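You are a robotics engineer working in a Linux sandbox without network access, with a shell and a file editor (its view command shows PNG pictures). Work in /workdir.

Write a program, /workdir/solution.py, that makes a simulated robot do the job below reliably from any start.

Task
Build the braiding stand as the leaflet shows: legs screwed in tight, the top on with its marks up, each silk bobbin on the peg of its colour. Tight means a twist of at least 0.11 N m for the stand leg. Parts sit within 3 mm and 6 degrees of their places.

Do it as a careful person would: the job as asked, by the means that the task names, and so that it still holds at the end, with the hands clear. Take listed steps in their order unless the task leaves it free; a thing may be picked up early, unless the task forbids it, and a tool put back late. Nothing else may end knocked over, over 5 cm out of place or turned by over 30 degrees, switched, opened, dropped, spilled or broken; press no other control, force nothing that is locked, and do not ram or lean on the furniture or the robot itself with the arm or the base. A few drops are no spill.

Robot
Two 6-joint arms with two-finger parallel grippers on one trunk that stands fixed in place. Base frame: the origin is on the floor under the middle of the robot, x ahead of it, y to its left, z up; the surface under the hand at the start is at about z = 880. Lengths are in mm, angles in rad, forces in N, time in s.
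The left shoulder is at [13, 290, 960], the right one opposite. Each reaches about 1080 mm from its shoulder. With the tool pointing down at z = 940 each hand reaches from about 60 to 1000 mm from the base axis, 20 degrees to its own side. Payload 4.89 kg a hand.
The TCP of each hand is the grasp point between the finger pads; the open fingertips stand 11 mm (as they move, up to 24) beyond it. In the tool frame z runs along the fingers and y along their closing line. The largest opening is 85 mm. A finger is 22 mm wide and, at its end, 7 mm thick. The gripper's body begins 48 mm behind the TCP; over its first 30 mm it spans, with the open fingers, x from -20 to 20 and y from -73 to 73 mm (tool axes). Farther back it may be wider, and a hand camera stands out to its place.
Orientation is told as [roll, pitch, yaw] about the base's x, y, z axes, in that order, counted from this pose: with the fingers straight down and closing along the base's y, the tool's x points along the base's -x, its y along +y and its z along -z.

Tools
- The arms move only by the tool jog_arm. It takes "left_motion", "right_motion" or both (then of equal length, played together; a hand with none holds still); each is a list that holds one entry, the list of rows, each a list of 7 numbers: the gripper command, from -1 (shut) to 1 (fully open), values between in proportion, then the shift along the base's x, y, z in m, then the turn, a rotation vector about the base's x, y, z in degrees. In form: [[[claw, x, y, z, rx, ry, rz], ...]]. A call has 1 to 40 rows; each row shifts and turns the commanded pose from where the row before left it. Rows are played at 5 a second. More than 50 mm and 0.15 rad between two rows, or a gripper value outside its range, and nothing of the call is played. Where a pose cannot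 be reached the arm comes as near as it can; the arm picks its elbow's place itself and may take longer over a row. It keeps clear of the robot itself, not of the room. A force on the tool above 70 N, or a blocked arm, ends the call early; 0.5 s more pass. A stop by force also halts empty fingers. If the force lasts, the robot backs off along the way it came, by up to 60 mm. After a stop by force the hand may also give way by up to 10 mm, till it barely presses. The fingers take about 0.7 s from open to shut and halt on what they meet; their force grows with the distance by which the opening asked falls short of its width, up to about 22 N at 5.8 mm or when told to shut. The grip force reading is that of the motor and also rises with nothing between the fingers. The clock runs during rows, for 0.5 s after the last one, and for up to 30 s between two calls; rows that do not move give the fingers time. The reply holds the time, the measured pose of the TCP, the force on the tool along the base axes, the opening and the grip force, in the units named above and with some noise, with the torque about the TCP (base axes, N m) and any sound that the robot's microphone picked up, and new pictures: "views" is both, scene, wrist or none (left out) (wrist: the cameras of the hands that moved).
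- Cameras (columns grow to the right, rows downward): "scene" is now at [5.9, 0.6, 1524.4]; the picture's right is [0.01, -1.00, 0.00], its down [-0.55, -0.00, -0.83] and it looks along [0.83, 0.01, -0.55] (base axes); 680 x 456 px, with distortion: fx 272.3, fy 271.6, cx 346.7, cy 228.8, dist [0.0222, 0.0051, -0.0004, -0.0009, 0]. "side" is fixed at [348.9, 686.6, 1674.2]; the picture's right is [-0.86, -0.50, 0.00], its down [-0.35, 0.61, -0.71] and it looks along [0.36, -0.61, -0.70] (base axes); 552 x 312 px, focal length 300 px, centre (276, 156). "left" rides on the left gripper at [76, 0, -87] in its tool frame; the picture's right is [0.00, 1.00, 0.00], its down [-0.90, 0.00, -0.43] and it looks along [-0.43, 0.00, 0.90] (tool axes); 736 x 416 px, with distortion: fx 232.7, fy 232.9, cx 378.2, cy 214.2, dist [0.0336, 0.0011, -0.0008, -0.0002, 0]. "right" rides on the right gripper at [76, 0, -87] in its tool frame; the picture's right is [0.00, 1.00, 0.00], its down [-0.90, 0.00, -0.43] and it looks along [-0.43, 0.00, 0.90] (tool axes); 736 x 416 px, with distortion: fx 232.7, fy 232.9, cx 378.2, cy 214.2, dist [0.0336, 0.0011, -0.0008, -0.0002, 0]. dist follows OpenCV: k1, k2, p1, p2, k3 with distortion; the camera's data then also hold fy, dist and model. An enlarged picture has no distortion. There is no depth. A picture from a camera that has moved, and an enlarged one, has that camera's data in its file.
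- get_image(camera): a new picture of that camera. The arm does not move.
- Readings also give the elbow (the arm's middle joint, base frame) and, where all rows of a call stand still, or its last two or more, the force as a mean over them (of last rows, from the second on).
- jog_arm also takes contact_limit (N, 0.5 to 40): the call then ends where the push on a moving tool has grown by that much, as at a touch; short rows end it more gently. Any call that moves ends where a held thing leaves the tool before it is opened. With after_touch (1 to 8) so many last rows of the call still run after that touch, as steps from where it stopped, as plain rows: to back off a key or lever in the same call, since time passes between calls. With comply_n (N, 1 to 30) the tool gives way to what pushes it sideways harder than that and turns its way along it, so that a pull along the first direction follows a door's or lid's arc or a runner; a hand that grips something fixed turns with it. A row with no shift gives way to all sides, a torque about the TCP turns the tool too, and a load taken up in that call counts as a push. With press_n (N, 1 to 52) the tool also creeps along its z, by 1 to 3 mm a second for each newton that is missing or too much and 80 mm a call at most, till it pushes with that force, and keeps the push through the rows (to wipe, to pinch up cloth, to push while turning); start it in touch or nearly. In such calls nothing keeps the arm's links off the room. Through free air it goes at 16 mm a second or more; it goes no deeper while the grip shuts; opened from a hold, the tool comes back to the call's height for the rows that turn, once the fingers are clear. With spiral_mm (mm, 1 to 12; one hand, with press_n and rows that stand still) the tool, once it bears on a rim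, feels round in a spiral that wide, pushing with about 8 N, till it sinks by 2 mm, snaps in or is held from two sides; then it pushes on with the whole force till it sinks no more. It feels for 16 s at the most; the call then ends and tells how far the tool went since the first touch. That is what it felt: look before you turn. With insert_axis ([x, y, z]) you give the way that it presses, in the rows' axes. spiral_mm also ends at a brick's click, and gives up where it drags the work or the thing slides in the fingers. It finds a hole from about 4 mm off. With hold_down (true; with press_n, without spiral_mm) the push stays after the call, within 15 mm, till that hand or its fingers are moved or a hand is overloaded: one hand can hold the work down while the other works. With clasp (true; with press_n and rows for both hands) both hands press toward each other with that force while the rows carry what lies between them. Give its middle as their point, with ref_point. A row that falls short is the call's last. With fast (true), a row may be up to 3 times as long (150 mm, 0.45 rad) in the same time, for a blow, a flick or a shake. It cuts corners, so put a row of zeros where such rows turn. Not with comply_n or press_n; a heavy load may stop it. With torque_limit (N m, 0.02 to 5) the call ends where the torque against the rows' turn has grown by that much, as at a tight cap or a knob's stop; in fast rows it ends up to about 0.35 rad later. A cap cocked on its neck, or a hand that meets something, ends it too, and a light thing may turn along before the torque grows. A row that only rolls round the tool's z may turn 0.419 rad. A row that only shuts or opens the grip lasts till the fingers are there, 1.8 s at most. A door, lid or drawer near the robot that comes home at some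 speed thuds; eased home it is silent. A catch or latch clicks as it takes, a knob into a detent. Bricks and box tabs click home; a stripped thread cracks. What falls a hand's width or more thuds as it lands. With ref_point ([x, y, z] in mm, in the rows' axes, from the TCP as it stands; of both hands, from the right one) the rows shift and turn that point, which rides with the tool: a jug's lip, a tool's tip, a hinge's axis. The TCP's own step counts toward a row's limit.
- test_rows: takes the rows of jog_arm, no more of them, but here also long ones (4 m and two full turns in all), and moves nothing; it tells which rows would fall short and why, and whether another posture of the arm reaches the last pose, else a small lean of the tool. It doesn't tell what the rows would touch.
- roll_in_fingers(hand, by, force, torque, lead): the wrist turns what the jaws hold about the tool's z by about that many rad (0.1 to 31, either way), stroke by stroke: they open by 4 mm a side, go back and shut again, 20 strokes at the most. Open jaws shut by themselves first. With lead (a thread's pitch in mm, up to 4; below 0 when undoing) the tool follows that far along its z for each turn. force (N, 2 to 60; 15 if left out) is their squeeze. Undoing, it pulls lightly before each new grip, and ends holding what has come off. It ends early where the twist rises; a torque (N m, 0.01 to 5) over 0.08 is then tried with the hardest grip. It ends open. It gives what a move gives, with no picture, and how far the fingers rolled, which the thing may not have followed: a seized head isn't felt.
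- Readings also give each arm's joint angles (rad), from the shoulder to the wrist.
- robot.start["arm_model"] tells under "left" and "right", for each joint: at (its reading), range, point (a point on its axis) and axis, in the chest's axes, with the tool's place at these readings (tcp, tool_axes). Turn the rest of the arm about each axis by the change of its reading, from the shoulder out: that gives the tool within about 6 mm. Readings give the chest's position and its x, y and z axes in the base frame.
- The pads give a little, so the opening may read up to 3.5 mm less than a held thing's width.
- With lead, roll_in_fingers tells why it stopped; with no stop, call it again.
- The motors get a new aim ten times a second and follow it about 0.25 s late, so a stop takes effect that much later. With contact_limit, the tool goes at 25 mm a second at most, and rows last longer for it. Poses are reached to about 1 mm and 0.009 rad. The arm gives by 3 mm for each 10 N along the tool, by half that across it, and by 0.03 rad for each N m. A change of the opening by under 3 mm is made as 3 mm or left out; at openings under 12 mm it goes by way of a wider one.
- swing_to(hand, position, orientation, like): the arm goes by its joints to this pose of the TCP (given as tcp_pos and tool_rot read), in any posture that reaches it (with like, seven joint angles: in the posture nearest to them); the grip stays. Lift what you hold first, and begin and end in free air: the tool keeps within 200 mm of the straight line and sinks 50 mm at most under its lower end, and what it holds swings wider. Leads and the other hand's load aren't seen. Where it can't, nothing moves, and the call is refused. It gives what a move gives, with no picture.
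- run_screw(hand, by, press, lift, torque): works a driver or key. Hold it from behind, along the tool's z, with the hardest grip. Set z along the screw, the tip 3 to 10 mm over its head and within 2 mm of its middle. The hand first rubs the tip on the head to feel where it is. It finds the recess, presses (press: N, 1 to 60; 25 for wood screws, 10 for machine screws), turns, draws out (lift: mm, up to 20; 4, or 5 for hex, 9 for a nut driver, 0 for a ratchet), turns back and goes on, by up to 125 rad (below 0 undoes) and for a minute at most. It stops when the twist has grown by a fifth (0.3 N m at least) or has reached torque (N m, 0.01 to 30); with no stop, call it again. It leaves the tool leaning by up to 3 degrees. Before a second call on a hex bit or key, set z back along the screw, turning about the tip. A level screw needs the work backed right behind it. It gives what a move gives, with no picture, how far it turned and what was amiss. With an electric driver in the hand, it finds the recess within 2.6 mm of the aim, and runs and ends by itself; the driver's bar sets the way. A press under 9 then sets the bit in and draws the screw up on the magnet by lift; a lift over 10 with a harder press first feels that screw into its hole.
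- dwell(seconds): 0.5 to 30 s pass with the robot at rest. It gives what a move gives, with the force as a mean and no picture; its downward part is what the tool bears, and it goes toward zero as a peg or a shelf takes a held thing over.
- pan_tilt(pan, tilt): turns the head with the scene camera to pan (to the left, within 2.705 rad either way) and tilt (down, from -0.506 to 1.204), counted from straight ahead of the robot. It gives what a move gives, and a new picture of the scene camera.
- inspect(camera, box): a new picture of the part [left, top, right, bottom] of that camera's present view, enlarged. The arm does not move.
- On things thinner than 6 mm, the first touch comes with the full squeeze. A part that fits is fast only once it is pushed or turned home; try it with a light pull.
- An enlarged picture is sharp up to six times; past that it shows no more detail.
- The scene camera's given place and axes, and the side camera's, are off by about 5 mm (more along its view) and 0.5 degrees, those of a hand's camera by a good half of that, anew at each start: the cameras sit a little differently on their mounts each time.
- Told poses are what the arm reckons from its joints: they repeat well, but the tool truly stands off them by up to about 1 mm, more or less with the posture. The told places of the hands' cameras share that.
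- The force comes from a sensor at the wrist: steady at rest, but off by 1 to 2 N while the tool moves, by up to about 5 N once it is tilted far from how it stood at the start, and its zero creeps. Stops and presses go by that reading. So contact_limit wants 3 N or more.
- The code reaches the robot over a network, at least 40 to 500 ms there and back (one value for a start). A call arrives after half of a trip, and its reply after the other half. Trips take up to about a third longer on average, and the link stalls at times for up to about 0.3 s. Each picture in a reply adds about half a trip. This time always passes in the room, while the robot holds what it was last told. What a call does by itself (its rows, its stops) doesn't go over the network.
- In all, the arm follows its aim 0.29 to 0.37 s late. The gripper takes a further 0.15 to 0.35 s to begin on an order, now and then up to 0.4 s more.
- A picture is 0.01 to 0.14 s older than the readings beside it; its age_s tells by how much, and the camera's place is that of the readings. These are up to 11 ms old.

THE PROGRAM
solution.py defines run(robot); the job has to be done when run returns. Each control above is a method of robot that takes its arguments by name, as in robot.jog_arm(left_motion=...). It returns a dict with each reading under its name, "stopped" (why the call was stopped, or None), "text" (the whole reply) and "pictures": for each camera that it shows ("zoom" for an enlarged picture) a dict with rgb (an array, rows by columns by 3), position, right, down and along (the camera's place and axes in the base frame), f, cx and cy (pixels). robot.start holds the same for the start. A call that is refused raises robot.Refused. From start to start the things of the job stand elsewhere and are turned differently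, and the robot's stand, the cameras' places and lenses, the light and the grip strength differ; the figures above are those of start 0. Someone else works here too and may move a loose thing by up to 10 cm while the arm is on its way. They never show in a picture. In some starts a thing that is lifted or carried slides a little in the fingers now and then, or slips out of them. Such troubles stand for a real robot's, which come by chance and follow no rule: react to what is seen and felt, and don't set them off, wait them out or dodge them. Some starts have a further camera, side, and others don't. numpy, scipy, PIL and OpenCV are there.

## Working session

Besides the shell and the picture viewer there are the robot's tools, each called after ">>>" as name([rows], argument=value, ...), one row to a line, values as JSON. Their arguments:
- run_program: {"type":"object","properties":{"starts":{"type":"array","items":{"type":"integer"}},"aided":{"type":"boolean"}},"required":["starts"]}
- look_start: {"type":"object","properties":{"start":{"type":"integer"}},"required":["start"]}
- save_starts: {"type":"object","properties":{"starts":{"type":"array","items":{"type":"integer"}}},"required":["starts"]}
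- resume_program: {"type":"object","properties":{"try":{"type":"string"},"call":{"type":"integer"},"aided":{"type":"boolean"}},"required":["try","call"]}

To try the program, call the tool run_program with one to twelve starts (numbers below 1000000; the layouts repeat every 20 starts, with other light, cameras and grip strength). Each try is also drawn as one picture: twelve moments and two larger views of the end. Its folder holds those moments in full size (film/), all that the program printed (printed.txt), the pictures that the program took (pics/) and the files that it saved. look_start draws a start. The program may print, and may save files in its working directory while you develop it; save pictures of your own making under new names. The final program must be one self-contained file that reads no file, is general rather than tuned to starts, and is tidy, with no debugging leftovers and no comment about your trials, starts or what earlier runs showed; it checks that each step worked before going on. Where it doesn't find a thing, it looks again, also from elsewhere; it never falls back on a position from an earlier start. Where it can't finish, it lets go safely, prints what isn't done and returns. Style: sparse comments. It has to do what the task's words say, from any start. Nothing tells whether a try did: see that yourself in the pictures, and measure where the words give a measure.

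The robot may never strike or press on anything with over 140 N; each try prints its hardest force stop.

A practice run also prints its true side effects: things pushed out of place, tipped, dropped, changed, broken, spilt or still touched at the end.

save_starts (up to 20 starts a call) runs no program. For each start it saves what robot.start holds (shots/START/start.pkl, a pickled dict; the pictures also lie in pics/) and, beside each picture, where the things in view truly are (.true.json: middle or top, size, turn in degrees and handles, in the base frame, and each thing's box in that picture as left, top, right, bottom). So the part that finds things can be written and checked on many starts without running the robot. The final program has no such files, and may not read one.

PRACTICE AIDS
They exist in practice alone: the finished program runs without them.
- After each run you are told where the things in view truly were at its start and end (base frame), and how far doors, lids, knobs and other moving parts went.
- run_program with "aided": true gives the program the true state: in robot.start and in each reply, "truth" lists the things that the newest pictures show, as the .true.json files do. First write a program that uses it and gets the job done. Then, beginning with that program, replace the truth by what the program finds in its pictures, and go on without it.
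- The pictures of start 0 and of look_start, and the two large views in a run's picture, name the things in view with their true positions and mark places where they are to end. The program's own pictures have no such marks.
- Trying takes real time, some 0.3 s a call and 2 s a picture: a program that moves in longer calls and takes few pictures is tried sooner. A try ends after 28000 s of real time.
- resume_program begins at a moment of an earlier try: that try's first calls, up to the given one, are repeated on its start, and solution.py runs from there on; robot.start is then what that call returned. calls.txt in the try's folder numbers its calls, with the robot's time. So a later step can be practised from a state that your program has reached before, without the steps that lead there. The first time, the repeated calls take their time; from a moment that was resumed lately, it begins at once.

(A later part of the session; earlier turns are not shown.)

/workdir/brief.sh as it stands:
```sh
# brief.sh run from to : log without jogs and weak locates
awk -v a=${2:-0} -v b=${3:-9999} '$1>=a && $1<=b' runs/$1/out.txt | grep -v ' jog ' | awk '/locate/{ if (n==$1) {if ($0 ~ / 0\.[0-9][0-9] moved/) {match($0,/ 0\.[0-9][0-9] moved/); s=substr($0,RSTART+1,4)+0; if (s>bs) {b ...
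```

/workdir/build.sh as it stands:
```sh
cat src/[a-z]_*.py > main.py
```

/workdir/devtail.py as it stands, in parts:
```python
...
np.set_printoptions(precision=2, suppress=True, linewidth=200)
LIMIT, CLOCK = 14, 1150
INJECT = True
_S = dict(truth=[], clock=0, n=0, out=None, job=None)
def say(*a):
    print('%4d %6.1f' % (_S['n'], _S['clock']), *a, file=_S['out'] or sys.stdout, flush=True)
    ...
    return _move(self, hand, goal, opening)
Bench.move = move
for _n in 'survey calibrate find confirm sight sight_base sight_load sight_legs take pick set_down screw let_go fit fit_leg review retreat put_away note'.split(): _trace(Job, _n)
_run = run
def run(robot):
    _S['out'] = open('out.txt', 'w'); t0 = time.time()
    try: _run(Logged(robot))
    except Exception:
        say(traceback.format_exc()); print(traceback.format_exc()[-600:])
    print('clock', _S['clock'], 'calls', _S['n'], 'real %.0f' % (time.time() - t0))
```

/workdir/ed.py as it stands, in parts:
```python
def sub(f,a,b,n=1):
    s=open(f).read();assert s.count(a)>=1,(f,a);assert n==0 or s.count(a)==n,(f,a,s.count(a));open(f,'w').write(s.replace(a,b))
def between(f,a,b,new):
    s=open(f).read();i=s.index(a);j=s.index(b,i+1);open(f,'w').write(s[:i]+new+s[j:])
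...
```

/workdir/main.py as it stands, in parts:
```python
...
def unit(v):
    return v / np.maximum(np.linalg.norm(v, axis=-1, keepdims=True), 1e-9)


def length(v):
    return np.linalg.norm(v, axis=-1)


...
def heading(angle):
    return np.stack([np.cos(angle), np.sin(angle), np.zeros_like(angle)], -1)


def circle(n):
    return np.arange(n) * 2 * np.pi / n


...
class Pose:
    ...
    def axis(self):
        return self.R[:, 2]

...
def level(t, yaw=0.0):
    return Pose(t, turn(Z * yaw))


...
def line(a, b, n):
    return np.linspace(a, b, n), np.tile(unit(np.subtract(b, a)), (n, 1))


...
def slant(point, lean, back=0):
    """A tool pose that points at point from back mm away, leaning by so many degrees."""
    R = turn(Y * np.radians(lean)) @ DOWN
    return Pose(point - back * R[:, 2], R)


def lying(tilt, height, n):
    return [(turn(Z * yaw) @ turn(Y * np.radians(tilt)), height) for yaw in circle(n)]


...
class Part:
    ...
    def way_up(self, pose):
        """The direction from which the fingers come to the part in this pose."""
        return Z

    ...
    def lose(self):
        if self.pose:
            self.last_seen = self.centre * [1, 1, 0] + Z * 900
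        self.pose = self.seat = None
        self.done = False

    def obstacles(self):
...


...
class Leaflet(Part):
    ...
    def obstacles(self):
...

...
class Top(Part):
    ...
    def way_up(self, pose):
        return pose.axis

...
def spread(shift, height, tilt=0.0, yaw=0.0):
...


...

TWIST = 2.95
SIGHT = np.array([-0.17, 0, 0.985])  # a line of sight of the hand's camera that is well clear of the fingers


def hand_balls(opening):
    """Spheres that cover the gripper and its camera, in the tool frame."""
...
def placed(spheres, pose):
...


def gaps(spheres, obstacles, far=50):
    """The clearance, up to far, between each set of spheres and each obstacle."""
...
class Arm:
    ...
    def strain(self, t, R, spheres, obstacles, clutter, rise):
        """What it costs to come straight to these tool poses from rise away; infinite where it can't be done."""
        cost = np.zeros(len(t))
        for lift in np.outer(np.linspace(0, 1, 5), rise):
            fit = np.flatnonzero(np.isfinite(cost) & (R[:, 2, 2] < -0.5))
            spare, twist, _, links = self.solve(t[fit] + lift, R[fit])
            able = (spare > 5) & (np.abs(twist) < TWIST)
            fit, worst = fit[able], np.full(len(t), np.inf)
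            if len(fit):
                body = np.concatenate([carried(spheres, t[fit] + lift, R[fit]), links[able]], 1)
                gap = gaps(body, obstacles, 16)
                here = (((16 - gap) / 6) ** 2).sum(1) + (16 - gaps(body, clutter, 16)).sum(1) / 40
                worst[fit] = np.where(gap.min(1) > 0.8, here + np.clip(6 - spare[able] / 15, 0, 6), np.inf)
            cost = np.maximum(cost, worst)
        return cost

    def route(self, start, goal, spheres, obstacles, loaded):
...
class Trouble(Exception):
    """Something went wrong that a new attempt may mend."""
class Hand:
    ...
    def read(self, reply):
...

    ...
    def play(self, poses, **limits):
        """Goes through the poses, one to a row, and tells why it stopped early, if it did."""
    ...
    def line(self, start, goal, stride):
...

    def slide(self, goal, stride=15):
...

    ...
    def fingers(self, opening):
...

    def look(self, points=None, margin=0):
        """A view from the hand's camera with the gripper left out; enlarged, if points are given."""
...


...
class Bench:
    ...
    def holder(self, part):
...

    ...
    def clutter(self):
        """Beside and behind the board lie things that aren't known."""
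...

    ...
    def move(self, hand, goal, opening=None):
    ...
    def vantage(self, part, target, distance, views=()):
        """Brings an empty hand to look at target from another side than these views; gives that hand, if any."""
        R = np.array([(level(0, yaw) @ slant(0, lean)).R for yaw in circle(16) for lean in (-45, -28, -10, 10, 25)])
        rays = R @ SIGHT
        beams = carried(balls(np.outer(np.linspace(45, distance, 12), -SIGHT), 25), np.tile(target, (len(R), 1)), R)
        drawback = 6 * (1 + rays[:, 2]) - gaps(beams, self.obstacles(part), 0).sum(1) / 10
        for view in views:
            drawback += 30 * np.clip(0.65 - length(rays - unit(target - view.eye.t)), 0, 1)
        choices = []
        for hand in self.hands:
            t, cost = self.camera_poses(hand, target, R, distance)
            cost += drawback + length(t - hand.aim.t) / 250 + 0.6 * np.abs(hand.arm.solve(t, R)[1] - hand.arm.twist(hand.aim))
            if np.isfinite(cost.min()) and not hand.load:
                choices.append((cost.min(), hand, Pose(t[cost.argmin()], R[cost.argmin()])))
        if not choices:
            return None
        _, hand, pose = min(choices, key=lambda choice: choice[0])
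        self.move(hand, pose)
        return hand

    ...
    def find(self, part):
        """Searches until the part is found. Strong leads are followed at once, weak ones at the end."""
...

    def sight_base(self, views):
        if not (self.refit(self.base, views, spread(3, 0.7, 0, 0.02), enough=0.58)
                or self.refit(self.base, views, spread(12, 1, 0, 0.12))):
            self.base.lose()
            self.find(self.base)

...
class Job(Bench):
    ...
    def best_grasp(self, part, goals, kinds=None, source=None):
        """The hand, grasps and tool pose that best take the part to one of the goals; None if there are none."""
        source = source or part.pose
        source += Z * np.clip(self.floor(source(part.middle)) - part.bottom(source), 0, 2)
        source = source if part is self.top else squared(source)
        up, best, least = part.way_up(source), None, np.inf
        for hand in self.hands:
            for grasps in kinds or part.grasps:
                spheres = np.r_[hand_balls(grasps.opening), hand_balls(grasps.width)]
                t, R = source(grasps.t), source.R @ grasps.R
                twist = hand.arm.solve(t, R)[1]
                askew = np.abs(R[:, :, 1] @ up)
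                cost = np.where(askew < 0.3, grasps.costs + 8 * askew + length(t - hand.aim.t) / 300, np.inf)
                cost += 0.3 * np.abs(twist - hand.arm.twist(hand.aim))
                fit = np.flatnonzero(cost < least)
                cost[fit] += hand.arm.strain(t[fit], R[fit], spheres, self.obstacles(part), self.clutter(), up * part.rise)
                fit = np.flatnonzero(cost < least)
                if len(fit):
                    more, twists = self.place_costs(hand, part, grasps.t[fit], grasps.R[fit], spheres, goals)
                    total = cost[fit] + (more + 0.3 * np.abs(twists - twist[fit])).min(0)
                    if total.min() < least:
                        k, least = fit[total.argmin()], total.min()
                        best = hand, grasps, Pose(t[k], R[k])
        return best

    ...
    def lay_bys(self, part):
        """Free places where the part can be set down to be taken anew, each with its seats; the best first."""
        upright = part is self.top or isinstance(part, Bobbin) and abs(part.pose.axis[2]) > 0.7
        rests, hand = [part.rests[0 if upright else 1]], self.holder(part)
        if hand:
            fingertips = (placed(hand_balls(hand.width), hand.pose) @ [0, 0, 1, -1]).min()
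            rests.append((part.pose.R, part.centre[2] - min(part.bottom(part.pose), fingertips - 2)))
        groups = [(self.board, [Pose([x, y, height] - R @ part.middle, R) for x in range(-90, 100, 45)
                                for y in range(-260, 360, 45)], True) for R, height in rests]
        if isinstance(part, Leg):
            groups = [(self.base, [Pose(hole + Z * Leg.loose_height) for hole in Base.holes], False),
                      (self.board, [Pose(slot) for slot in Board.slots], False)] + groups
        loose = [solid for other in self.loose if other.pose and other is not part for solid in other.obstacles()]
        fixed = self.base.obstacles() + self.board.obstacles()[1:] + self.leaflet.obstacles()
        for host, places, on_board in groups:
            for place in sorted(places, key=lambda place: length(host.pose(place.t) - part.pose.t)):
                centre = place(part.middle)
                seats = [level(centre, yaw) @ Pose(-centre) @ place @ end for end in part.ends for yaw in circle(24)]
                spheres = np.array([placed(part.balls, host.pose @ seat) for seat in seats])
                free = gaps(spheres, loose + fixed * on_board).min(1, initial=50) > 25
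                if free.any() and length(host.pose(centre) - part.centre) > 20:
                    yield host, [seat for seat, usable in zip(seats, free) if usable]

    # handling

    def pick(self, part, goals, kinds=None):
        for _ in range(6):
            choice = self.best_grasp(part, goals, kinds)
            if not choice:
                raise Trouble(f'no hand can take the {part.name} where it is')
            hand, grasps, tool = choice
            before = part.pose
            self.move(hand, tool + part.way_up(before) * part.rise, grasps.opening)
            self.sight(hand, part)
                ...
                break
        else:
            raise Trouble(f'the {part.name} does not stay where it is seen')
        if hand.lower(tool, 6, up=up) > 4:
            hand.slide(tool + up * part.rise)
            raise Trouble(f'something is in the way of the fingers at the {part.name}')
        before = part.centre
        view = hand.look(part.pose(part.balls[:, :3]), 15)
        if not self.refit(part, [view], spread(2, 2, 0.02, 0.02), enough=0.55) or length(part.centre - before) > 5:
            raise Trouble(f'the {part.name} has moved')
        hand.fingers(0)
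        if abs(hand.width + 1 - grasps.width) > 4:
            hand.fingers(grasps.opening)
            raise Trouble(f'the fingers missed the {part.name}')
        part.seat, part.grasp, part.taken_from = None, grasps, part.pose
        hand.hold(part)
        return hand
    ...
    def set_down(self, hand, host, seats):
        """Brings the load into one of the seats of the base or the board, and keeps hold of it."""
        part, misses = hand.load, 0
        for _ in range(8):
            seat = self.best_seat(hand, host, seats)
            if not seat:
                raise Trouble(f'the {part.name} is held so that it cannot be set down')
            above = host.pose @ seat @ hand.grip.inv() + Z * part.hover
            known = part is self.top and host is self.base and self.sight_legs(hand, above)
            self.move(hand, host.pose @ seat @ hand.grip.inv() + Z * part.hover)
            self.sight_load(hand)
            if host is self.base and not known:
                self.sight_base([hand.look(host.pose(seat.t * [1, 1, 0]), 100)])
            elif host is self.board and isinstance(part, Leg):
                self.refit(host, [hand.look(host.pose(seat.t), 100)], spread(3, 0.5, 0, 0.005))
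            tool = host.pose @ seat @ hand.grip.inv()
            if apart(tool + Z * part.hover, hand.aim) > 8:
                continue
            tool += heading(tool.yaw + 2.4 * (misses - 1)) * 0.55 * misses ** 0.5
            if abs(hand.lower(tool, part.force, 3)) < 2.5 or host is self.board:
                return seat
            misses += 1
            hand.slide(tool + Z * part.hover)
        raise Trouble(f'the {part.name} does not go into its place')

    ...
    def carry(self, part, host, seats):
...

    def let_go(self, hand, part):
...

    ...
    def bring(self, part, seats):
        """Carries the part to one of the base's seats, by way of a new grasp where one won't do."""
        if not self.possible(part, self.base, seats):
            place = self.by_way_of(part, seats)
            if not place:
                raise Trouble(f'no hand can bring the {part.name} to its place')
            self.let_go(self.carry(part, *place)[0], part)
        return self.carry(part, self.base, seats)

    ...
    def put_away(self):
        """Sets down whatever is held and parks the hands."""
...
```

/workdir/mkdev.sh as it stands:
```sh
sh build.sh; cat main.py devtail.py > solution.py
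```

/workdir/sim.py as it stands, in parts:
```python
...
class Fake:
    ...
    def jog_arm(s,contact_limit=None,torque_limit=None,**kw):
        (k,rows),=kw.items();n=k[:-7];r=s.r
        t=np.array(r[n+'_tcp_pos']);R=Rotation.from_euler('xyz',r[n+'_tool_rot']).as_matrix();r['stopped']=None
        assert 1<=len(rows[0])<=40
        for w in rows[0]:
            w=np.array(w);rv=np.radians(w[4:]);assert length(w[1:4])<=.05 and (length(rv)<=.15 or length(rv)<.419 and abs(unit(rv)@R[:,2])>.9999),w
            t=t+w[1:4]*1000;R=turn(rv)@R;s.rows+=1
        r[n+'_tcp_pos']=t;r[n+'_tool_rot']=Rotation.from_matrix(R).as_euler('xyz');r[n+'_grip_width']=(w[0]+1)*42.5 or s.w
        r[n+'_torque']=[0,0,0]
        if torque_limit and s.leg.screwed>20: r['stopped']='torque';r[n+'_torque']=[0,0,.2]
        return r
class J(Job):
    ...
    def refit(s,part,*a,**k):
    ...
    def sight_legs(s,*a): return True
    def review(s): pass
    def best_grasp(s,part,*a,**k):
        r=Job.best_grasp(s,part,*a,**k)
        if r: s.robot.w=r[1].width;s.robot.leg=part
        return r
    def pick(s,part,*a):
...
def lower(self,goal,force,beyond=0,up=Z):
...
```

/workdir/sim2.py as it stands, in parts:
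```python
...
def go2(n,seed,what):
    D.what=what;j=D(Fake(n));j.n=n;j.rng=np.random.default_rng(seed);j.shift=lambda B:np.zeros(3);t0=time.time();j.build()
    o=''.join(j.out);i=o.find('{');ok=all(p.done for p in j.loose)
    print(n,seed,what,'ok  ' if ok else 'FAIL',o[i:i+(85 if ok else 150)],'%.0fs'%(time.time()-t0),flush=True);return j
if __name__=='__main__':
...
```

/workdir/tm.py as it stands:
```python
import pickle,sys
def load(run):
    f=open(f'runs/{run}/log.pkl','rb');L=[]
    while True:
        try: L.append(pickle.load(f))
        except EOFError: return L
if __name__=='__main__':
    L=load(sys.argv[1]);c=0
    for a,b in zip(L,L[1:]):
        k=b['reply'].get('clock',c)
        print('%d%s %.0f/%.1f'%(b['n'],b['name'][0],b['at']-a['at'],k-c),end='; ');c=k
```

```bash
cd /workdir; cp -r src src_012; cat ed.py; cat > p1.py <<'EOF'
from ed import *
sub(D,"""TWIST = 2.95
""","""TWIST = 2.95
AWKWARD = 1000  # the cost of a tool that leans by more than 60 degrees
""")
sub(D,"(R[:, 2, 2] < -0.5))","(R[:, 2, 2] < -0.3))")
sub(D,"""            cost = np.maximum(cost, worst)
        return cost
""","""            cost = np.maximum(cost, worst)
        return cost + AWKWARD * (R[:, 2, 2] > -0.5)
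""")
sub(G,"part.way_up(source), None, np.inf","part.way_up(source), None, AWKWARD")
sub(F,"def sight_base(self, views):","def sight_base(self, views, enough=0.58):")
sub(F,"spread(3, 0.7, 0, 0.02), enough=0.58)","spread(3, 0.7, 0, 0.02), enough=enough)")
sub(G,"""        for _ in range(8):
            seat = self.best_seat""","""        for attempt in range(8):
            seat = self.best_seat""")
sub(G,"self.sight_base([hand.look(host.pose(seat.t * [1, 1, 0]), 100)])","self.sight_base([hand.look(host.pose(seat.t * [1, 1, 0]), 100)], max(0.4, 0.58 - 0.08 * attempt))")
sub(G,"if not self.refit(part, [view], spread(2, 2, 0.02, 0.02), enough=0.55) or length(part.centre - before) > 5:",
 "if self.refit(part, [view], spread(2, 2, 0.02, 0.02), enough=0.55) and length(part.centre - before) > 5:")
sub(G,"""    # handling
""","""    def shoves(self, part):
        \"\"\"Ways to push the part along with shut fingers: each its cost, the hand, its first pose and the shift.\"\"\"
        spheres, others = placed(part.balls, part.pose), self.obstacles(part) + self.clutter()
        needed = np.minimum(gaps(spheres[None], others), 1) - 2
        offsets, along = spheres[:, :3] - part.centre, np.arctan2(part.pose.axis[1], part.pose.axis[0])
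        R = leaning(along + circle(16), (-45, -22, 0, 22, 45))
        for way in heading(along + circle(4 if part.pose.tilt > 1 else 12)):
            rear = np.where(np.abs(offsets @ np.cross(Z, way)) < 15, offsets @ way - spheres[:, 3], 0)
            t = part.centre + way * (rear.min() - 18) + Z * (offsets[rear < rear.min() + 5, 2].mean() - 2) - 20 * R[:, :, 2]
            for far in (25, 50, 80):
                if (gaps(spheres + np.outer(np.linspace(0, far, 9), [*way, 0])[:, None], others) < needed).any():
                    break
                for hand in self.hands:
                    cost = hand.arm.strain(t, R, hand_balls(0), self.obstacles(), self.clutter(), Z * 50)
                    cost += hand.arm.strain(t, R, hand_balls(0), self.obstacles(part), self.clutter(), way * (far + 8))
                    cost += 4 * np.abs(R[:, :, 0] @ way) + abs(far - 50) / 8
                    if cost.min() < AWKWARD:
                        yield cost.min(), hand, Pose(t[cost.argmin()], R[cost.argmin()]), way * far

    # handling

    def shove(self, part):
        \"\"\"Pushes a part that no hand can take to where it has more room.\"\"\"
        choices = sorted(self.shoves(part), key=lambda choice: choice[0])
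        if not choices:
            raise Trouble(f'no hand can get at the {part.name}')
        freeing = (choice for choice in choices if self.best_grasp(part, [part.pose + choice[3]], None, part.pose + choice[3]))
        _, hand, tool, shift = next(freeing, choices[0])
        self.move(hand, tool + Z * 50, 0)
        hand.fingers(0)
        if hand.lower(tool, 5) < 4:
            hand.play(hand.line(hand.aim, tool + shift + unit(shift) * 8, 4), contact_limit=6)
            hand.slide(hand.aim + -unit(shift) * 5)
        hand.slide(hand.aim + Z * 50)
        hand.fingers(44)
        part.pose += shift
        part.lose()
        self.find(part)
""")
sub(G,"""            if not place:
                raise Trouble(f'no hand can bring the {part.name} to its place')
            self.let_go(self.carry(part, *place)[0], part)
""","""            if place:
                self.let_go(self.carry(part, *place)[0], part)
            elif self.holder(part):
                self.put_away()
            else:
                self.shove(part)
""")
sub(G,"free = gaps(spheres, loose + fixed * on_board).min(1, initial=50) > 25","free = gaps(spheres, loose + fixed * on_board).min(1, initial=50) > (40 if place.tilt > 1 else 25)")
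sub(B,"""def lying(""","""def leaning(yaws, leans):
    return np.array([(level(0, yaw) @ slant(0, lean)).R for yaw in yaws for lean in leans])


def lying(""")
sub(F,"R = np.array([(level(0, yaw) @ slant(0, lean)).R for yaw in circle(16) for lean in (-45, -28, -10, 10, 25)])","R = leaning(circle(16), (-45, -28, -10, 10, 25))")
EOF
python3 p1.py; sh build.sh; python3 - <<'EOF'
import re
s=open('/workdir/sim.py').read()
s=s.replace("    def review(s): pass\n","""    def review(s): pass
    def shove(s,part):
        p=part.pose;keep=[];part.lose=lambda:keep.append(part.pose);s.find=lambda q:None
        Job.shove(s,part);del part.lose;s.out.append('SHOVE%s '%(part.pose.t-p.t).round())
""")
s=s.replace("(w[0]+1)*42.5 or s.w","(w[0]+1)*42.5 or getattr(s,'w',0)")
open('/workdir/sim.py','w').write(s)
EOF
cat > s2b.py <<'EOF'
from sim2 import *
for a in sys.argv[1:]:
    seed,what=map(int,a.split(','));go2(seed%20,seed,what)
EOF
python3 s2b.py 48,0 56,0 75,3 143,8 122,7
```

```text
def sub(f,a,b,n=1):
    s=open(f).read();assert s.count(a)>=1,(f,a);assert n==0 or s.count(a)==n,(f,a,s.count(a));open(f,'w').write(s.replace(a,b))
def between(f,a,b,new):
    s=open(f).read();i=s.index(a);j=s.index(b,i+1);open(f,'w').write(s[:i]+new+s[j:])
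A,B,C,D,E,F,G=('src/'+n+'.py' for n in 'a_geo b_parts c_vision d_arm e_hand f_bench g_job'.split())
8 48 0 ok   {leg [189. -70.  -9.] t88 a-48}Lr22/44>board Ll54/44>34 Ll0/44Lr0/44>0 Lr0/44>0 Lr0/4 4s
16 56 0 FAIL {leg [ 218. -163.  -12.] t90 a85}SHOVE[ -4. -50.   0.] [no hand can take the leg where it is]SHOVE[ -4. -50.   0.] [no hand can take the leg where it  5s
15 75 3 FAIL {leg [ 125. -228.  -12.] t90 a-89}[no hand can get at the leg][no hand can get at the leg][no hand can get at the leg][no hand can get at the leg][no  4s
3 143 8 FAIL {red [-10. 113.  17.] t90 a140}[no hand can get at the red bobbin][no hand can get at the red bobbin][no hand can get at the red bobbin][no hand can g 25s
2 122 7 FAIL {blu [ 7. 30. 17.] t90 a-81}SHOVE[  4. -25.   0.] [no hand can take the blue bobbin where it is][no hand can get at the blue bobbin][no hand can get a 29s
```

```bash
cd /workdir; cat > s2c.py <<'EOF'
from sim2 import *
seed,what=map(int,sys.argv[1].split(','))
class Stop(Exception): pass
def shove(s,part): raise Stop(s,part)
J.shove=shove
try: go2(seed%20,seed,what)
except Stop as e: s,part=e.args
print('base',s.base.pose.t,'part',part.centre,part.pose.axis)
spheres, others = placed(part.balls, part.pose), s.obstacles(part) + s.clutter()
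needed = np.minimum(gaps(spheres[None], others), 1) - 2
print(needed)
offsets, along = spheres[:, :3] - part.centre, np.arctan2(part.pose.axis[1], part.pose.axis[0])
R = leaning(along + circle(16), (-45, -22, 0, 22, 45))
for way in heading(along + circle(4 if part.pose.tilt > 1 else 12)):
    rear = np.where(np.abs(offsets @ np.cross(Z, way)) < 15, offsets @ way - spheres[:, 3], 0)
    t = part.centre + way * (rear.min() - 18) + Z * (offsets[rear < rear.min() + 5, 2].mean() - 2) - 20 * R[:, :, 2]
    print('way',way,rear.min(),t[2])
    for far in (25,50,80):
        print(far,(gaps(spheres + np.outer(np.linspace(0, far, 9), [*way, 0])[:, None], others) < needed).any(0).nonzero())
        for hand in s.hands:
            a = hand.arm.strain(t, R, hand_balls(0), s.obstacles(), s.clutter(), Z * 50);b=hand.arm.strain(t, R, hand_balls(0), s.obstacles(part), s.clutter(), way * (far + 8))
            print('  ',hand.name,np.isfinite(a).sum(),np.isfinite(b).sum(),np.isfinite(a+b).sum())
EOF
python3 s2c.py 75,3;  python3 s2c.py 143,8
```

```text
base [552.  15. 916.] part [ 677.34 -212.59  904.  ] [ 0.02 -1.    0.  ]
[[-1. -3. -1. -1. -1. -1. -1. -1. -1. -1. -1. -1. -1. -1. -1. -1. -1. -1. -1. -1. -1. -1. -1.]]
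way [ 0.02 -1.    0.  ] -89.99999999999999 [ 674.97 -104.62  922.  ]
25 (array([], dtype=int64),)
   left 0 0 0
   right 0 0 0
50 (array([], dtype=int64),)
   left 0 0 0
   right 0 0 0
80 (array([], dtype=int64),)
   left 0 0 0
   right 0 0 0
way [1.   0.02 0.  ] -12.999999999999993 [ 646.35 -213.28  922.  ]
25 (array([2]),)
   left 19 19 19
   right 31 30 30
50 (array([2]),)
   left 19 0 0
   right 31 0 0
80 (array([2]),)
   left 19 0 0
   right 31 0 0
way [-0.02  1.    0.  ] -85.99999999999997 [ 679.63 -316.57  922.  ]
25 (array([17]),)
   left 7 0 0
   right 45 32 32
50 (array([17]),)
   left 7 0 0
   right 45 28 28
80 (array([17]),)
   left 7 0 0
   right 45 26 26
way [-1.   -0.02  0.  ] -13.000000000000009 [ 708.33 -211.91  922.  ]
25 (array([18]),)
   left 0 0 0
   right 0 0 0
50 (array([18]),)
   left 0 0 0
   right 0 0 0
80 (array([18]),)
   left 0 0 0
   right 0 0 0
base [552.  65. 916.] part [542.06 177.69 933.  ] [-0.76  0.65  0.  ]
[[-1. -1. -1. -1. -3. -1. -1. -1. -1. -1. -1. -1. -1. -1. -1. -1. -1. -1. -1. -1. -1. -1. -1. -1.]]
way [-0.76  0.65  0.  ] -20.000000000000043 [571.02 153.08 951.  ]
25 (array([], dtype=int64),)
   left 0 0 0
   right 0 0 0
50 (array([], dtype=int64),)
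   left 0 0 0
   right 0 0 0
80 (array([], dtype=int64),)
   left 0 0 0
   right 0 0 0
way [-0.65 -0.76  0.  ] -18.0 [565.38 205.12 951.  ]
25 (array([5]),)
   left 37 19 16
   right 19 7 6
50 (array([5]),)
   left 37 0 0
   right 19 0 0
80 (array([ 5, 11]),)
   left 37 0 0
   right 19 0 0
way [ 0.76 -0.65  0.  ] -20.000000000000046 [513.11 202.3  951.  ]
25 (array([18]),)
   left 39 23 19
   right 31 18 12
50 (array([18]),)
   left 39 6 6
   right 31 3 3
80 (array([ 9, 18]),)
   left 39 0 0
   right 31 0 0
way [0.65 0.76 0.  ] -18.0 [518.75 150.26 951.  ]
25 (array([], dtype=int64),)
   left 0 0 0
   right 0 0 0
50 (array([], dtype=int64),)
   left 0 0 0
   right 0 0 0
80 (array([], dtype=int64),)
   left 0 0 0
   right 0 0 0
```

```bash
cd /workdir; cat > p2.py <<'EOF'
from ed import *
between(G,"    def shoves(self, part):","    def pick(self",'''    def shoves(self, part):
        """Ways to push the part along with shut fingers: each its cost, the hand, its first pose and the shift."""
        spheres, others = placed(part.balls, part.pose), self.obstacles(part) + self.clutter()
        needed = np.minimum(gaps(spheres[None], others), 1) - 2
        offsets, along = spheres[:, :3] - part.centre, np.arctan2(part.pose.axis[1], part.pose.axis[0])
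        R = leaning(along + circle(16), (-45, -22, 0, 22, 45))
        for way in heading(along + circle(4 if part.pose.tilt > 1 else 12)):
            rear = np.where(np.abs(offsets @ np.cross(Z, way)) < 15, offsets @ way - spheres[:, 3], 0)
            tip = part.centre + way * (rear.min() - 18) + Z * (offsets[rear < rear.min() + 5, 2].mean() - 2)
            t = tip - 20 * R[:, :, 2]
            for far in (25, 50, 80):
                if (gaps(spheres + np.outer(np.linspace(0, far, 9), [*way, 0])[:, None], others) < needed).any():
                    break
                for hand in self.hands:
                    cost = hand.arm.strain(t, R, hand_balls(0), self.obstacles(), self.clutter(), Z * 50)
                    cost += hand.arm.strain(t, R, hand_balls(0), self.obstacles(part), self.clutter(), way * (far + 8))
                    cost += 4 * np.abs(R[:, :, 0] @ way) + abs(far - 50) / 8
                    if cost.min() < AWKWARD:
                        yield cost.min(), hand, Pose(t[cost.argmin()], R[cost.argmin()]), way * far

    def best_shove(self, part):
        """The push, on the part or on a loose neighbour, that best frees it for a grasp; None if there is none."""
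        spheres = placed(part.balls, part.pose)[None]
        near = [other for other in self.loose if other.pose and not other.done and gaps(spheres, other.obstacles()).min() < 45
                and not (isinstance(other, Leg) and other.pose.tilt < 0.2)]
        choices = sorted(((cost + 15 * (other is not part) - shift @ unit(other.centre - part.centre) / 4, other, *push, shift)
                          for other in near for cost, *push, shift in self.shoves(other)), key=lambda choice: choice[0])
        for _, other, hand, tool, shift in choices[:30]:
            other.pose += shift
            freed = self.best_grasp(part, [part.pose])
            other.pose += -shift
            if freed:
                return other, hand, tool, shift
        return choices[0][1:] if choices else None

    # handling

    def make_room(self, part):
        choice = self.best_shove(part)
        if not choice:
            raise Trouble(f'no hand can get at the {part.name}')
        pushed, hand, tool, shift = choice
        self.move(hand, tool + Z * 50, 0)
        hand.fingers(0)
        if hand.lower(tool, 5) < 4:
            hand.play(hand.line(hand.aim, tool + shift + unit(shift) * 8, 4), contact_limit=6)
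            hand.slide(hand.aim + -unit(shift) * 5)
        hand.slide(hand.aim + Z * 50)
        hand.fingers(44)
        pushed.pose += shift
        pushed.lose()
        self.find(pushed)

''')
sub(G,"self.shove(part)","self.make_room(part)")
EOF
python3 p2.py; sh build.sh; python3 - <<'EOF'
s=open('/workdir/sim.py').read()
i=s.index("    def shove(s,part):");j=s.index("    def best_grasp(s")
s=s[:i]+"""    def best_shove(s,part):
        r=Job.best_shove(s,part)
        if r: r[0].lose=lambda:None;s.find=lambda q:None;s.out.append('SHOVE %s%s '%(r[0].name[:3],r[3].round()[:2]))
        return r
"""+s[j:]
open('/workdir/sim.py','w').write(s)
s=open('/workdir/sim2.py').read()
s=s.replace("85 if ok else 150","140 if ok else 300")
open('/workdir/sim2.py','w').write(s)
EOF
python3 s2b.py 56,0 75,3 143,8 122,7
```

```text
16 56 0 FAIL {leg [ 218. -163.  -12.] t90 a85}SHOVE leg[ -4. -50.] [no hand can take the leg where it is]SHOVE leg[ -4. -50.] [no hand can take the leg where it is][no hand can get at the leg]Lr0/44>0 Lr0/44>0 Lr0/44>0 [no hand can get at the leg][no hand can get at the leg][no hand can get at the leg][no hand c 6s
15 75 3 ok   {leg [ 125. -228.  -12.] t90 a-89}SHOVE yel[ -0. -80.] [no hand can take the leg where it is]SHOVE yel[ -0. -80.] [no hand can take the leg  10s
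3 143 8 FAIL {red [-10. 113.  17.] t90 a140}[no hand can get at the red bobbin][no hand can get at the red bobbin][no hand can get at the red bobbin][no hand can get at the red bobbin][no hand can get at the red bobbin][no hand can get at the red bobbin][no hand can get at the red bobbin][no hand can get at the  27s
2 122 7 FAIL {blu [ 7. 30. 17.] t90 a-81}SHOVE blu[  4. -25.] [no hand can take the blue bobbin where it is][no hand can get at the blue bobbin][no hand can get at the blue bobbin][no hand can get at the blue bobbin][no hand can get at the blue bobbin][no hand can get at the blue bobbin][no hand can get at the b 31s
```

```bash
cd /workdir; cat > scan.py <<'EOF'
from tm import load
import glob,numpy as np,os,sys
for d in sorted(glob.glob('runs/%s*_start*'%(sys.argv[1] if len(sys.argv)>1 else '0'))):
    if not os.path.exists(d+'/log.pkl'): continue
    L=load(d[5:]);B=[]
    for e in L:
        t=e['reply'].get('truth')
        if not t: continue
        t=t['things'] if isinstance(t,dict) else t
        for x in t:
            if x['name']=='braiding stand base': B.append(x['centre'])
    if B:
        B=np.array(B);print(d[5:],np.ptp(B,axis=0),end=' | ')
EOF
python3 scan.py; echo; for r in runs/0{09,10,11,12}_*; do awk -v r=$r '/SIGHT (left|right)/{s=$0; c=0; next} /FIND/{ if (s!="" && c<=4) print r, s} {c++; if ($0 !~ /locate/) s=""}' $r/out.txt; done
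```

```text
runs/011_start4  166  376.8   SIGHT right blue bobbin
runs/012_start100  269  611.3   SIGHT left red bobbin
runs/012_start102  235  543.9   SIGHT left green bobbin
runs/012_start106  219  550.9   SIGHT left blue bobbin
runs/012_start109  333  741.8   SIGHT left green bobbinTraceback (most recent call last):
  File "/workdir/scan.py", line 7, in <module>
    t=e['reply'].get('truth')
      ~^^^^^^^^^
TypeError: list indices must be integers or slices, not str
```

```bash
cd /workdir; sed -i "s/        t=e\['reply'\].get('truth')/        if not isinstance(e,dict): break\n        t=e['reply'].get('truth')/" scan.py; python3 scan.py; echo; sh brief.sh 011_start4 164 175 | head -30;  sh brief.sh 012_start102 233 242; sh brief.sh 012_start106 217 226; sh brief.sh 012_start109 331 338
```

```text
010_start0 [1. 1. 0.] | 010_start12 [0. 0. 0.] | 010_start2 [0. 1. 0.] | 010_start5 [0. 1. 0.] | 011_start1 [1. 0. 0.] | 011_start13 [1. 0. 0.] | 011_start16 [1. 1. 0.] | 011_start17 [1. 1. 0.] | 011_start18 [1. 1. 0.] | 011_start19 [2. 3. 0.] | 011_start2 [1. 1. 0.] | 011_start3 [1. 3. 0.] | 011_start4 [0. 1. 0.] | 011_start6 [2. 1. 0.] | 011_start7 [0. 0. 0.] | 011_start9 [1. 0. 0.] | 012_start100 [0. 0. 0.] | 012_start101 [3. 1. 0.] | 012_start102 [1. 1. 0.] | 012_start103 [0. 1. 0.] | 012_start104 [1. 1. 0.] | 012_start105 [1. 1. 0.] | 012_start106 [1. 1. 0.] | 012_start107 [3. 2. 0.] | 012_start108 [2. 1. 0.] | 012_start109 [1. 2. 0.] | 012_start110 [1. 2. 0.] | 012_start111 [0. 0. 0.] | 
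 164 368.7 locate top 0.85 moved 0.9 [ 601.1 13.8 1075.1] tilt 0.0 yaw -0.0 ERR [-0.9 -0.2 0.1] (tilt 0 yaw -180.0)
 164 368.7 FIT blue bobbin
 164 368.7 TAKE blue bobbin
 164 368.7 PICK blue bobbin
 166 376.8 SIGHT right blue bobbin
 167 376.8 locate blue bobbin 0.21 moved 22.3 [ 705.7 -222.8 930.5] tilt 5.8 yaw -0.1 ERR [ 28.7 -70.8 18.5] (tilt 0 yaw -133.0)
 167 376.8 FIND blue bobbin
 168 376.8 locate blue bobbin 0.90 moved 4.1 [ 676.7 -152.9 912.2] tilt 0.0 yaw 0.0 ERR [-0.3 -0.9 0.2] (tilt 0 yaw -133.0)
 169 379.8 SIGHT right blue bobbin
 170 379.8 locate blue bobbin 0.95 moved 0.9 [ 676.3 -153.1 912.9] tilt 0.1 yaw 0.0 ERR [-0.7 -1.1 0.9] (tilt 0 yaw -133.0)
 172 383.2 locate blue bobbin 0.95 moved 0.4 [ 676.3 -153. 912.5] tilt 0.1 yaw 0.0 ERR [-0.7 -1. 0.5] (tilt 0 yaw -133.0)
 173 386.0 picked right lean 22 grip [ 0.21 0.15 13.58]
 174 387.6 SIGHT_LOAD right
 175 387.6 locate blue bobbin 0.95 moved 0.2 [ 676.3 -152.1 960. ] tilt 0.4 yaw 0.1 ERR [-0.7 -0.1 1. ] (tilt 0 yaw -133.0)
 175 387.6 grip [ 0.16 -0.03 13.5 ] [-0.37 -0.01 -0.93]
 175 387.6 SET_DOWN right base
 233 536.2 SIGHT left yellow bobbin
 234 536.2 locate yellow bobbin 0.88 moved 1.0 [638.2 61.9 936.2] tilt 1.2 yaw 59.4 ERR [ 0.2 -0.1 0.2] (tilt 0 yaw 37.0)
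 234 536.2 FIT green bobbin
 234 536.2 TAKE green bobbin
 234 536.2 PICK green bobbin
 235 543.9 SIGHT left green bobbin
 236 543.9 locate green bobbin 0.44 moved 29.6 [851.4 296.4 899.2] tilt 74.4 yaw 173.2 ERR [-5.6 -9.6 2.2] (tilt 90 yaw -100.0)
 236 543.9 FIND green bobbin
 237 543.9 locate green bobbin 0.93 moved 2.9 [858.1 306.8 896.4] tilt 90.0 yaw -16.3 ERR [ 1.1 0.8 -0.6] (tilt 90 yaw -100.0)
 237 543.9 CONFIRM green bobbin
 241 552.8 locate green bobbin 0.82 moved 1.7 [857. 307. 897.4] tilt 89.9 yaw 14.6 ERR [0. 1. 0.4] (tilt 90 yaw -100.0)
 241 552.8 found green bobbin [857. 307. 897.4] tilt 89.9 yaw 14.6 ERR [0. 1. 0.4] (tilt 90 yaw -100.0)
 241 552.8 found green bobbin [857. 307. 897.4] tilt 89.9 yaw 14.6 ERR [0. 1. 0.4] (tilt 90 yaw -100.0)
 242 557.9 SIGHT left green bobbin
 217 547.0 FIND blue bobbin
 218 547.0 locate blue bobbin 0.82 moved 13.4 [718.8 215.9 912.2] tilt 0.0 yaw -0.0 ERR [-1.2 -0.1 0.2] (tilt 0 yaw 51.0)
 218 547.0 found blue bobbin [718.8 215.9 912.2] tilt 0.0 yaw -0.0 ERR [-1.2 -0.1 0.2] (tilt 0 yaw 51.0)
 218 547.0 FIT blue bobbin
 218 547.0 TAKE blue bobbin
 218 547.0 PICK blue bobbin
 219 550.9 SIGHT left blue bobbin
 220 550.9 locate blue bobbin 0.11 moved 5.6 [724.3 216. 911.9] tilt 0.0 yaw -0.0 ERR [-47.7 36. -0.1] (tilt 0 yaw 43.0)
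 220 550.9 FIND blue bobbin
 221 550.9 locate blue bobbin 0.88 moved 9.2 [771.4 179. 911.5] tilt 0.4 yaw -0.0 ERR [-0.6 -1. -0.5] (tilt 0 yaw 43.0)
 221 550.9 found blue bobbin [771.4 179.1 911.5] tilt 0.0 yaw -0.0 ERR [-0.6 -0.9 -0.5] (tilt 0 yaw 43.0)
 222 554.9 SIGHT left blue bobbin
 223 554.9 locate blue bobbin 0.95 moved 0.5 [771.7 178.8 911.7] tilt 0.1 yaw -0.0 ERR [-0.3 -1.2 -0.3] (tilt 0 yaw 43.0)
 225 559.2 locate blue bobbin 0.94 moved 0.1 [771.7 178.8 911.8] tilt 0.1 yaw -0.0 ERR [-0.3 -1.2 -0.2] (tilt 0 yaw 43.0)
 226 561.6 picked left lean 22 grip [-0.31 1.16 14.86]
 331 738.2 SIGHT left red bobbin
 332 738.2 locate red bobbin 0.83 moved 0.6 [513.5 168.8 936.2] tilt 180.0 yaw -15.0 ERR [-0.5 0.8 0.2] (tilt 180 yaw -158.0)
 332 738.2 FIT green bobbin
 332 738.2 TAKE green bobbin
 332 738.2 PICK green bobbin
 333 741.8 SIGHT left green bobbin
 334 741.8 locate green bobbin 0.14 moved 11.1 [714.7 215.6 902.3] tilt 4.8 yaw -0.0 ERR [-20.3 -83.4 -9.7] (tilt 0 yaw -79.0)
 334 741.8 FIND green bobbin
 335 741.8 locate green bobbin 0.88 moved 3.9 [733.8 299.1 912.3] tilt 0.4 yaw 0.0 ERR [-1.2 0.1 0.3] (tilt 0 yaw -79.0)
 335 741.8 found green bobbin [733.8 299.1 912.3] tilt 0.0 yaw 0.0 ERR [-1.2 0.1 0.3] (tilt 0 yaw -79.0)
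 336 745.7 SIGHT left green bobbin
 337 745.7 locate green bobbin 0.92 moved 0.7 [734.3 298.9 912.8] tilt 0.2 yaw -0.0 ERR [-0.7 -0.1 0.8] (tilt 0 yaw -79.0)
```

```bash
cd /workdir; python3 - <<'EOF'
s=open('devtail.py').read()
s=s.replace("Bench.move = move\n","""Bench.move = move
_bring = Job.bring
def bring(self, part, seats):
    if INJECT and not self.holder(part) and part.pose.tilt > 1 and part.pose.tilt < 2.2 and part.taken_from and _S.get('shoves', 0) < 2 and _S['rng'].uniform() < 0.6:
        _S['shoves'] = _S.get('shoves', 0) + 1; say('FORCED SHOVE')
        if self.best_shove(part): self.make_room(part)
    return _bring(self, part, seats)
Job.bring = bring
_best = Job.best_shove
def best_shove(self, part):
    r = _best(self, part)
    say('   shove', r and (r[0].name, r[0].centre, r[1].name, r[2].t, r[2].axis, r[3]))
    return r
Job.best_shove = best_shove
""")
s=s.replace("'survey calibrate","'make_room survey calibrate").replace("14, 1150","14, 1300")
open('devtail.py','w').write(s)
EOF
sh mkdev.sh; python3 -c "import ast;ast.parse(open('solution.py').read())"; (python3 sim.py 0 1 2 3 4 5 6 7 8 9 > v/a.txt &); python3 sim.py 10 11 12 13 14 15 16 17 18 19; sleep 5; cat v/a.txt
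```

```text
10 Lr0/44>0 Lr0/44>0 Lr0/44>0 Lr0/44>0 Tl0/72>0 Yl22/54>21 Gr22/54>21 Bl22/54>21 Rl21/54>21  1244 3s
11 Lr0/44>0 Lr0/44>0 Lr0/44>0 Lr0/44>0 Tl0/72>0 Bl22/54>21 Gr21/54>21 Rr21/54>21 Yr21/54>21  1255 4s
12 Lr0/44>0 Lr0/44>0 Lr0/44>0 Lr0/44>0 Tl0/72>0 Br21/54>21 Rr22/54>21 Yr22/54>21 Gr21/54>21  1247 7s
13 Lr0/44>0 Lr0/44>0 Lr0/44>0 Lr0/44>0 Tl0/72>0 Gr21/54>21 Yr21/54>21 Rl22/54>21 Bl21/54>21  1219 3s
14 Lr0/44>0 Lr0/44>0 Lr0/44>0 Lr0/44>0 Tl0/72>0 Rr21/54>21 Yr21/54>21 Bl21/54>21 Gr21/54>21  1272 5s
15 Lr0/44>0 Lr0/44>0 Lr0/44>0 Lr0/44>0 Tl0/72>0 Rr21/54>21 Br21/54>21 Yl21/54>21 Gr21/54>21  1312 7s
16 Lr0/44>0 Lr0/44>0 Lr0/44>0 Lr0/44>0 Tl0/72>0 Rl21/54>21 Bl32/54>32 Gl21/54>21 Yl0/54>board Yl45/54>44  1311 10s
17 Ll0/44>0 Lr0/44>0 Lr0/44>0 Lr0/44>0 Tl0/72>0 Rl21/54>21 Yr21/54>22 Gr22/54>21 Bl21/54>21  1263 3s
18 Lr0/44>0 Lr0/44>0 Lr0/44>0 Lr0/44>0 Tl0/72>0 Bl22/54>22 Yr21/54>21 Gr22/54>21 Rr21/54>21  1240 3s
19 Lr0/44>0 Lr0/44>0 Lr0/44>0 Lr0/44>0 Tl0/72>0 Gr21/54>21 Rl22/54>21 Bl44/54>44 Yl14/54>board Yl45/54>45  1306 7s
0 Lr0/44>0 Lr0/44>0 Lr0/44>0 Lr0/44>0 Tl0/72>0 Yr22/54>21 Gl21/54>22 Bl21/54>21 Rr21/54>21  1288 5s
1 Lr0/44>0 Lr0/44>0 Lr0/44>0 Lr0/44>0 Tl0/72>0 Bl22/54>21 Yl21/54>22 Rl21/54>21 Gl21/54>21  1222 4s
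2 Ll20/44>20 Ll0/44Lr0/44>0 Lr0/44>0 Lr0/44>0 Tl0/72>0 Yl21/54>21 Gl21/54>21 Bl21/54>21 Rl0/54>board Rl35/54>54  1331 6s
3 Lr0/44>0 Lr0/44>0 Lr0/44>0 Lr0/44>0 Tl0/72>0 Gl21/54>21 Yr21/54>21 Rl21/54>21 Bl21/54>21  1268 4s
4 Lr0/44>0 Lr0/44>0 Lr0/44>0 Lr0/44>0 Tl0/72>0 Yr21/54>21 Rr21/54>21 Gl21/54>21 Bl55/54>55  1267 4s
5 Lr0/44>0 Lr0/44>0 Lr0/44>0 Lr0/44>0 Tl0/72>0 Br21/54>21 Gr21/54>21 Rl21/54>21 Yr21/54>21  1279 4s
6 Ll20/44>20 Ll0/44Lr0/44>0 Lr0/44>0 Lr0/44>0 Tl0/72>0 Yl21/54>21 Bl21/54>21 Gl21/54>21 Rl21/54>21  1282 5s
7 Lr0/44>0 Lr0/44>0 Lr0/44>0 Lr0/44>0 Tl0/72>0 Yr21/54>21 Gl21/54>21 Bl21/54>21 Rl21/54>21  1287 3s
8 Lr0/44>0 Lr0/44>0 Lr0/44>0 Lr0/44>0 Tl0/72>0 Gl22/54>22 Bl21/54>21 Yl22/54>21 Rl21/54>21  1228 3s
9 Lr0/44>0 Lr0/44>0 Lr0/44>0 Lr0/44>0 Tl0/72>0 Gr21/54>21 Yr21/54>21 Br21/54>21 Rl21/54>21  1270 4s
```

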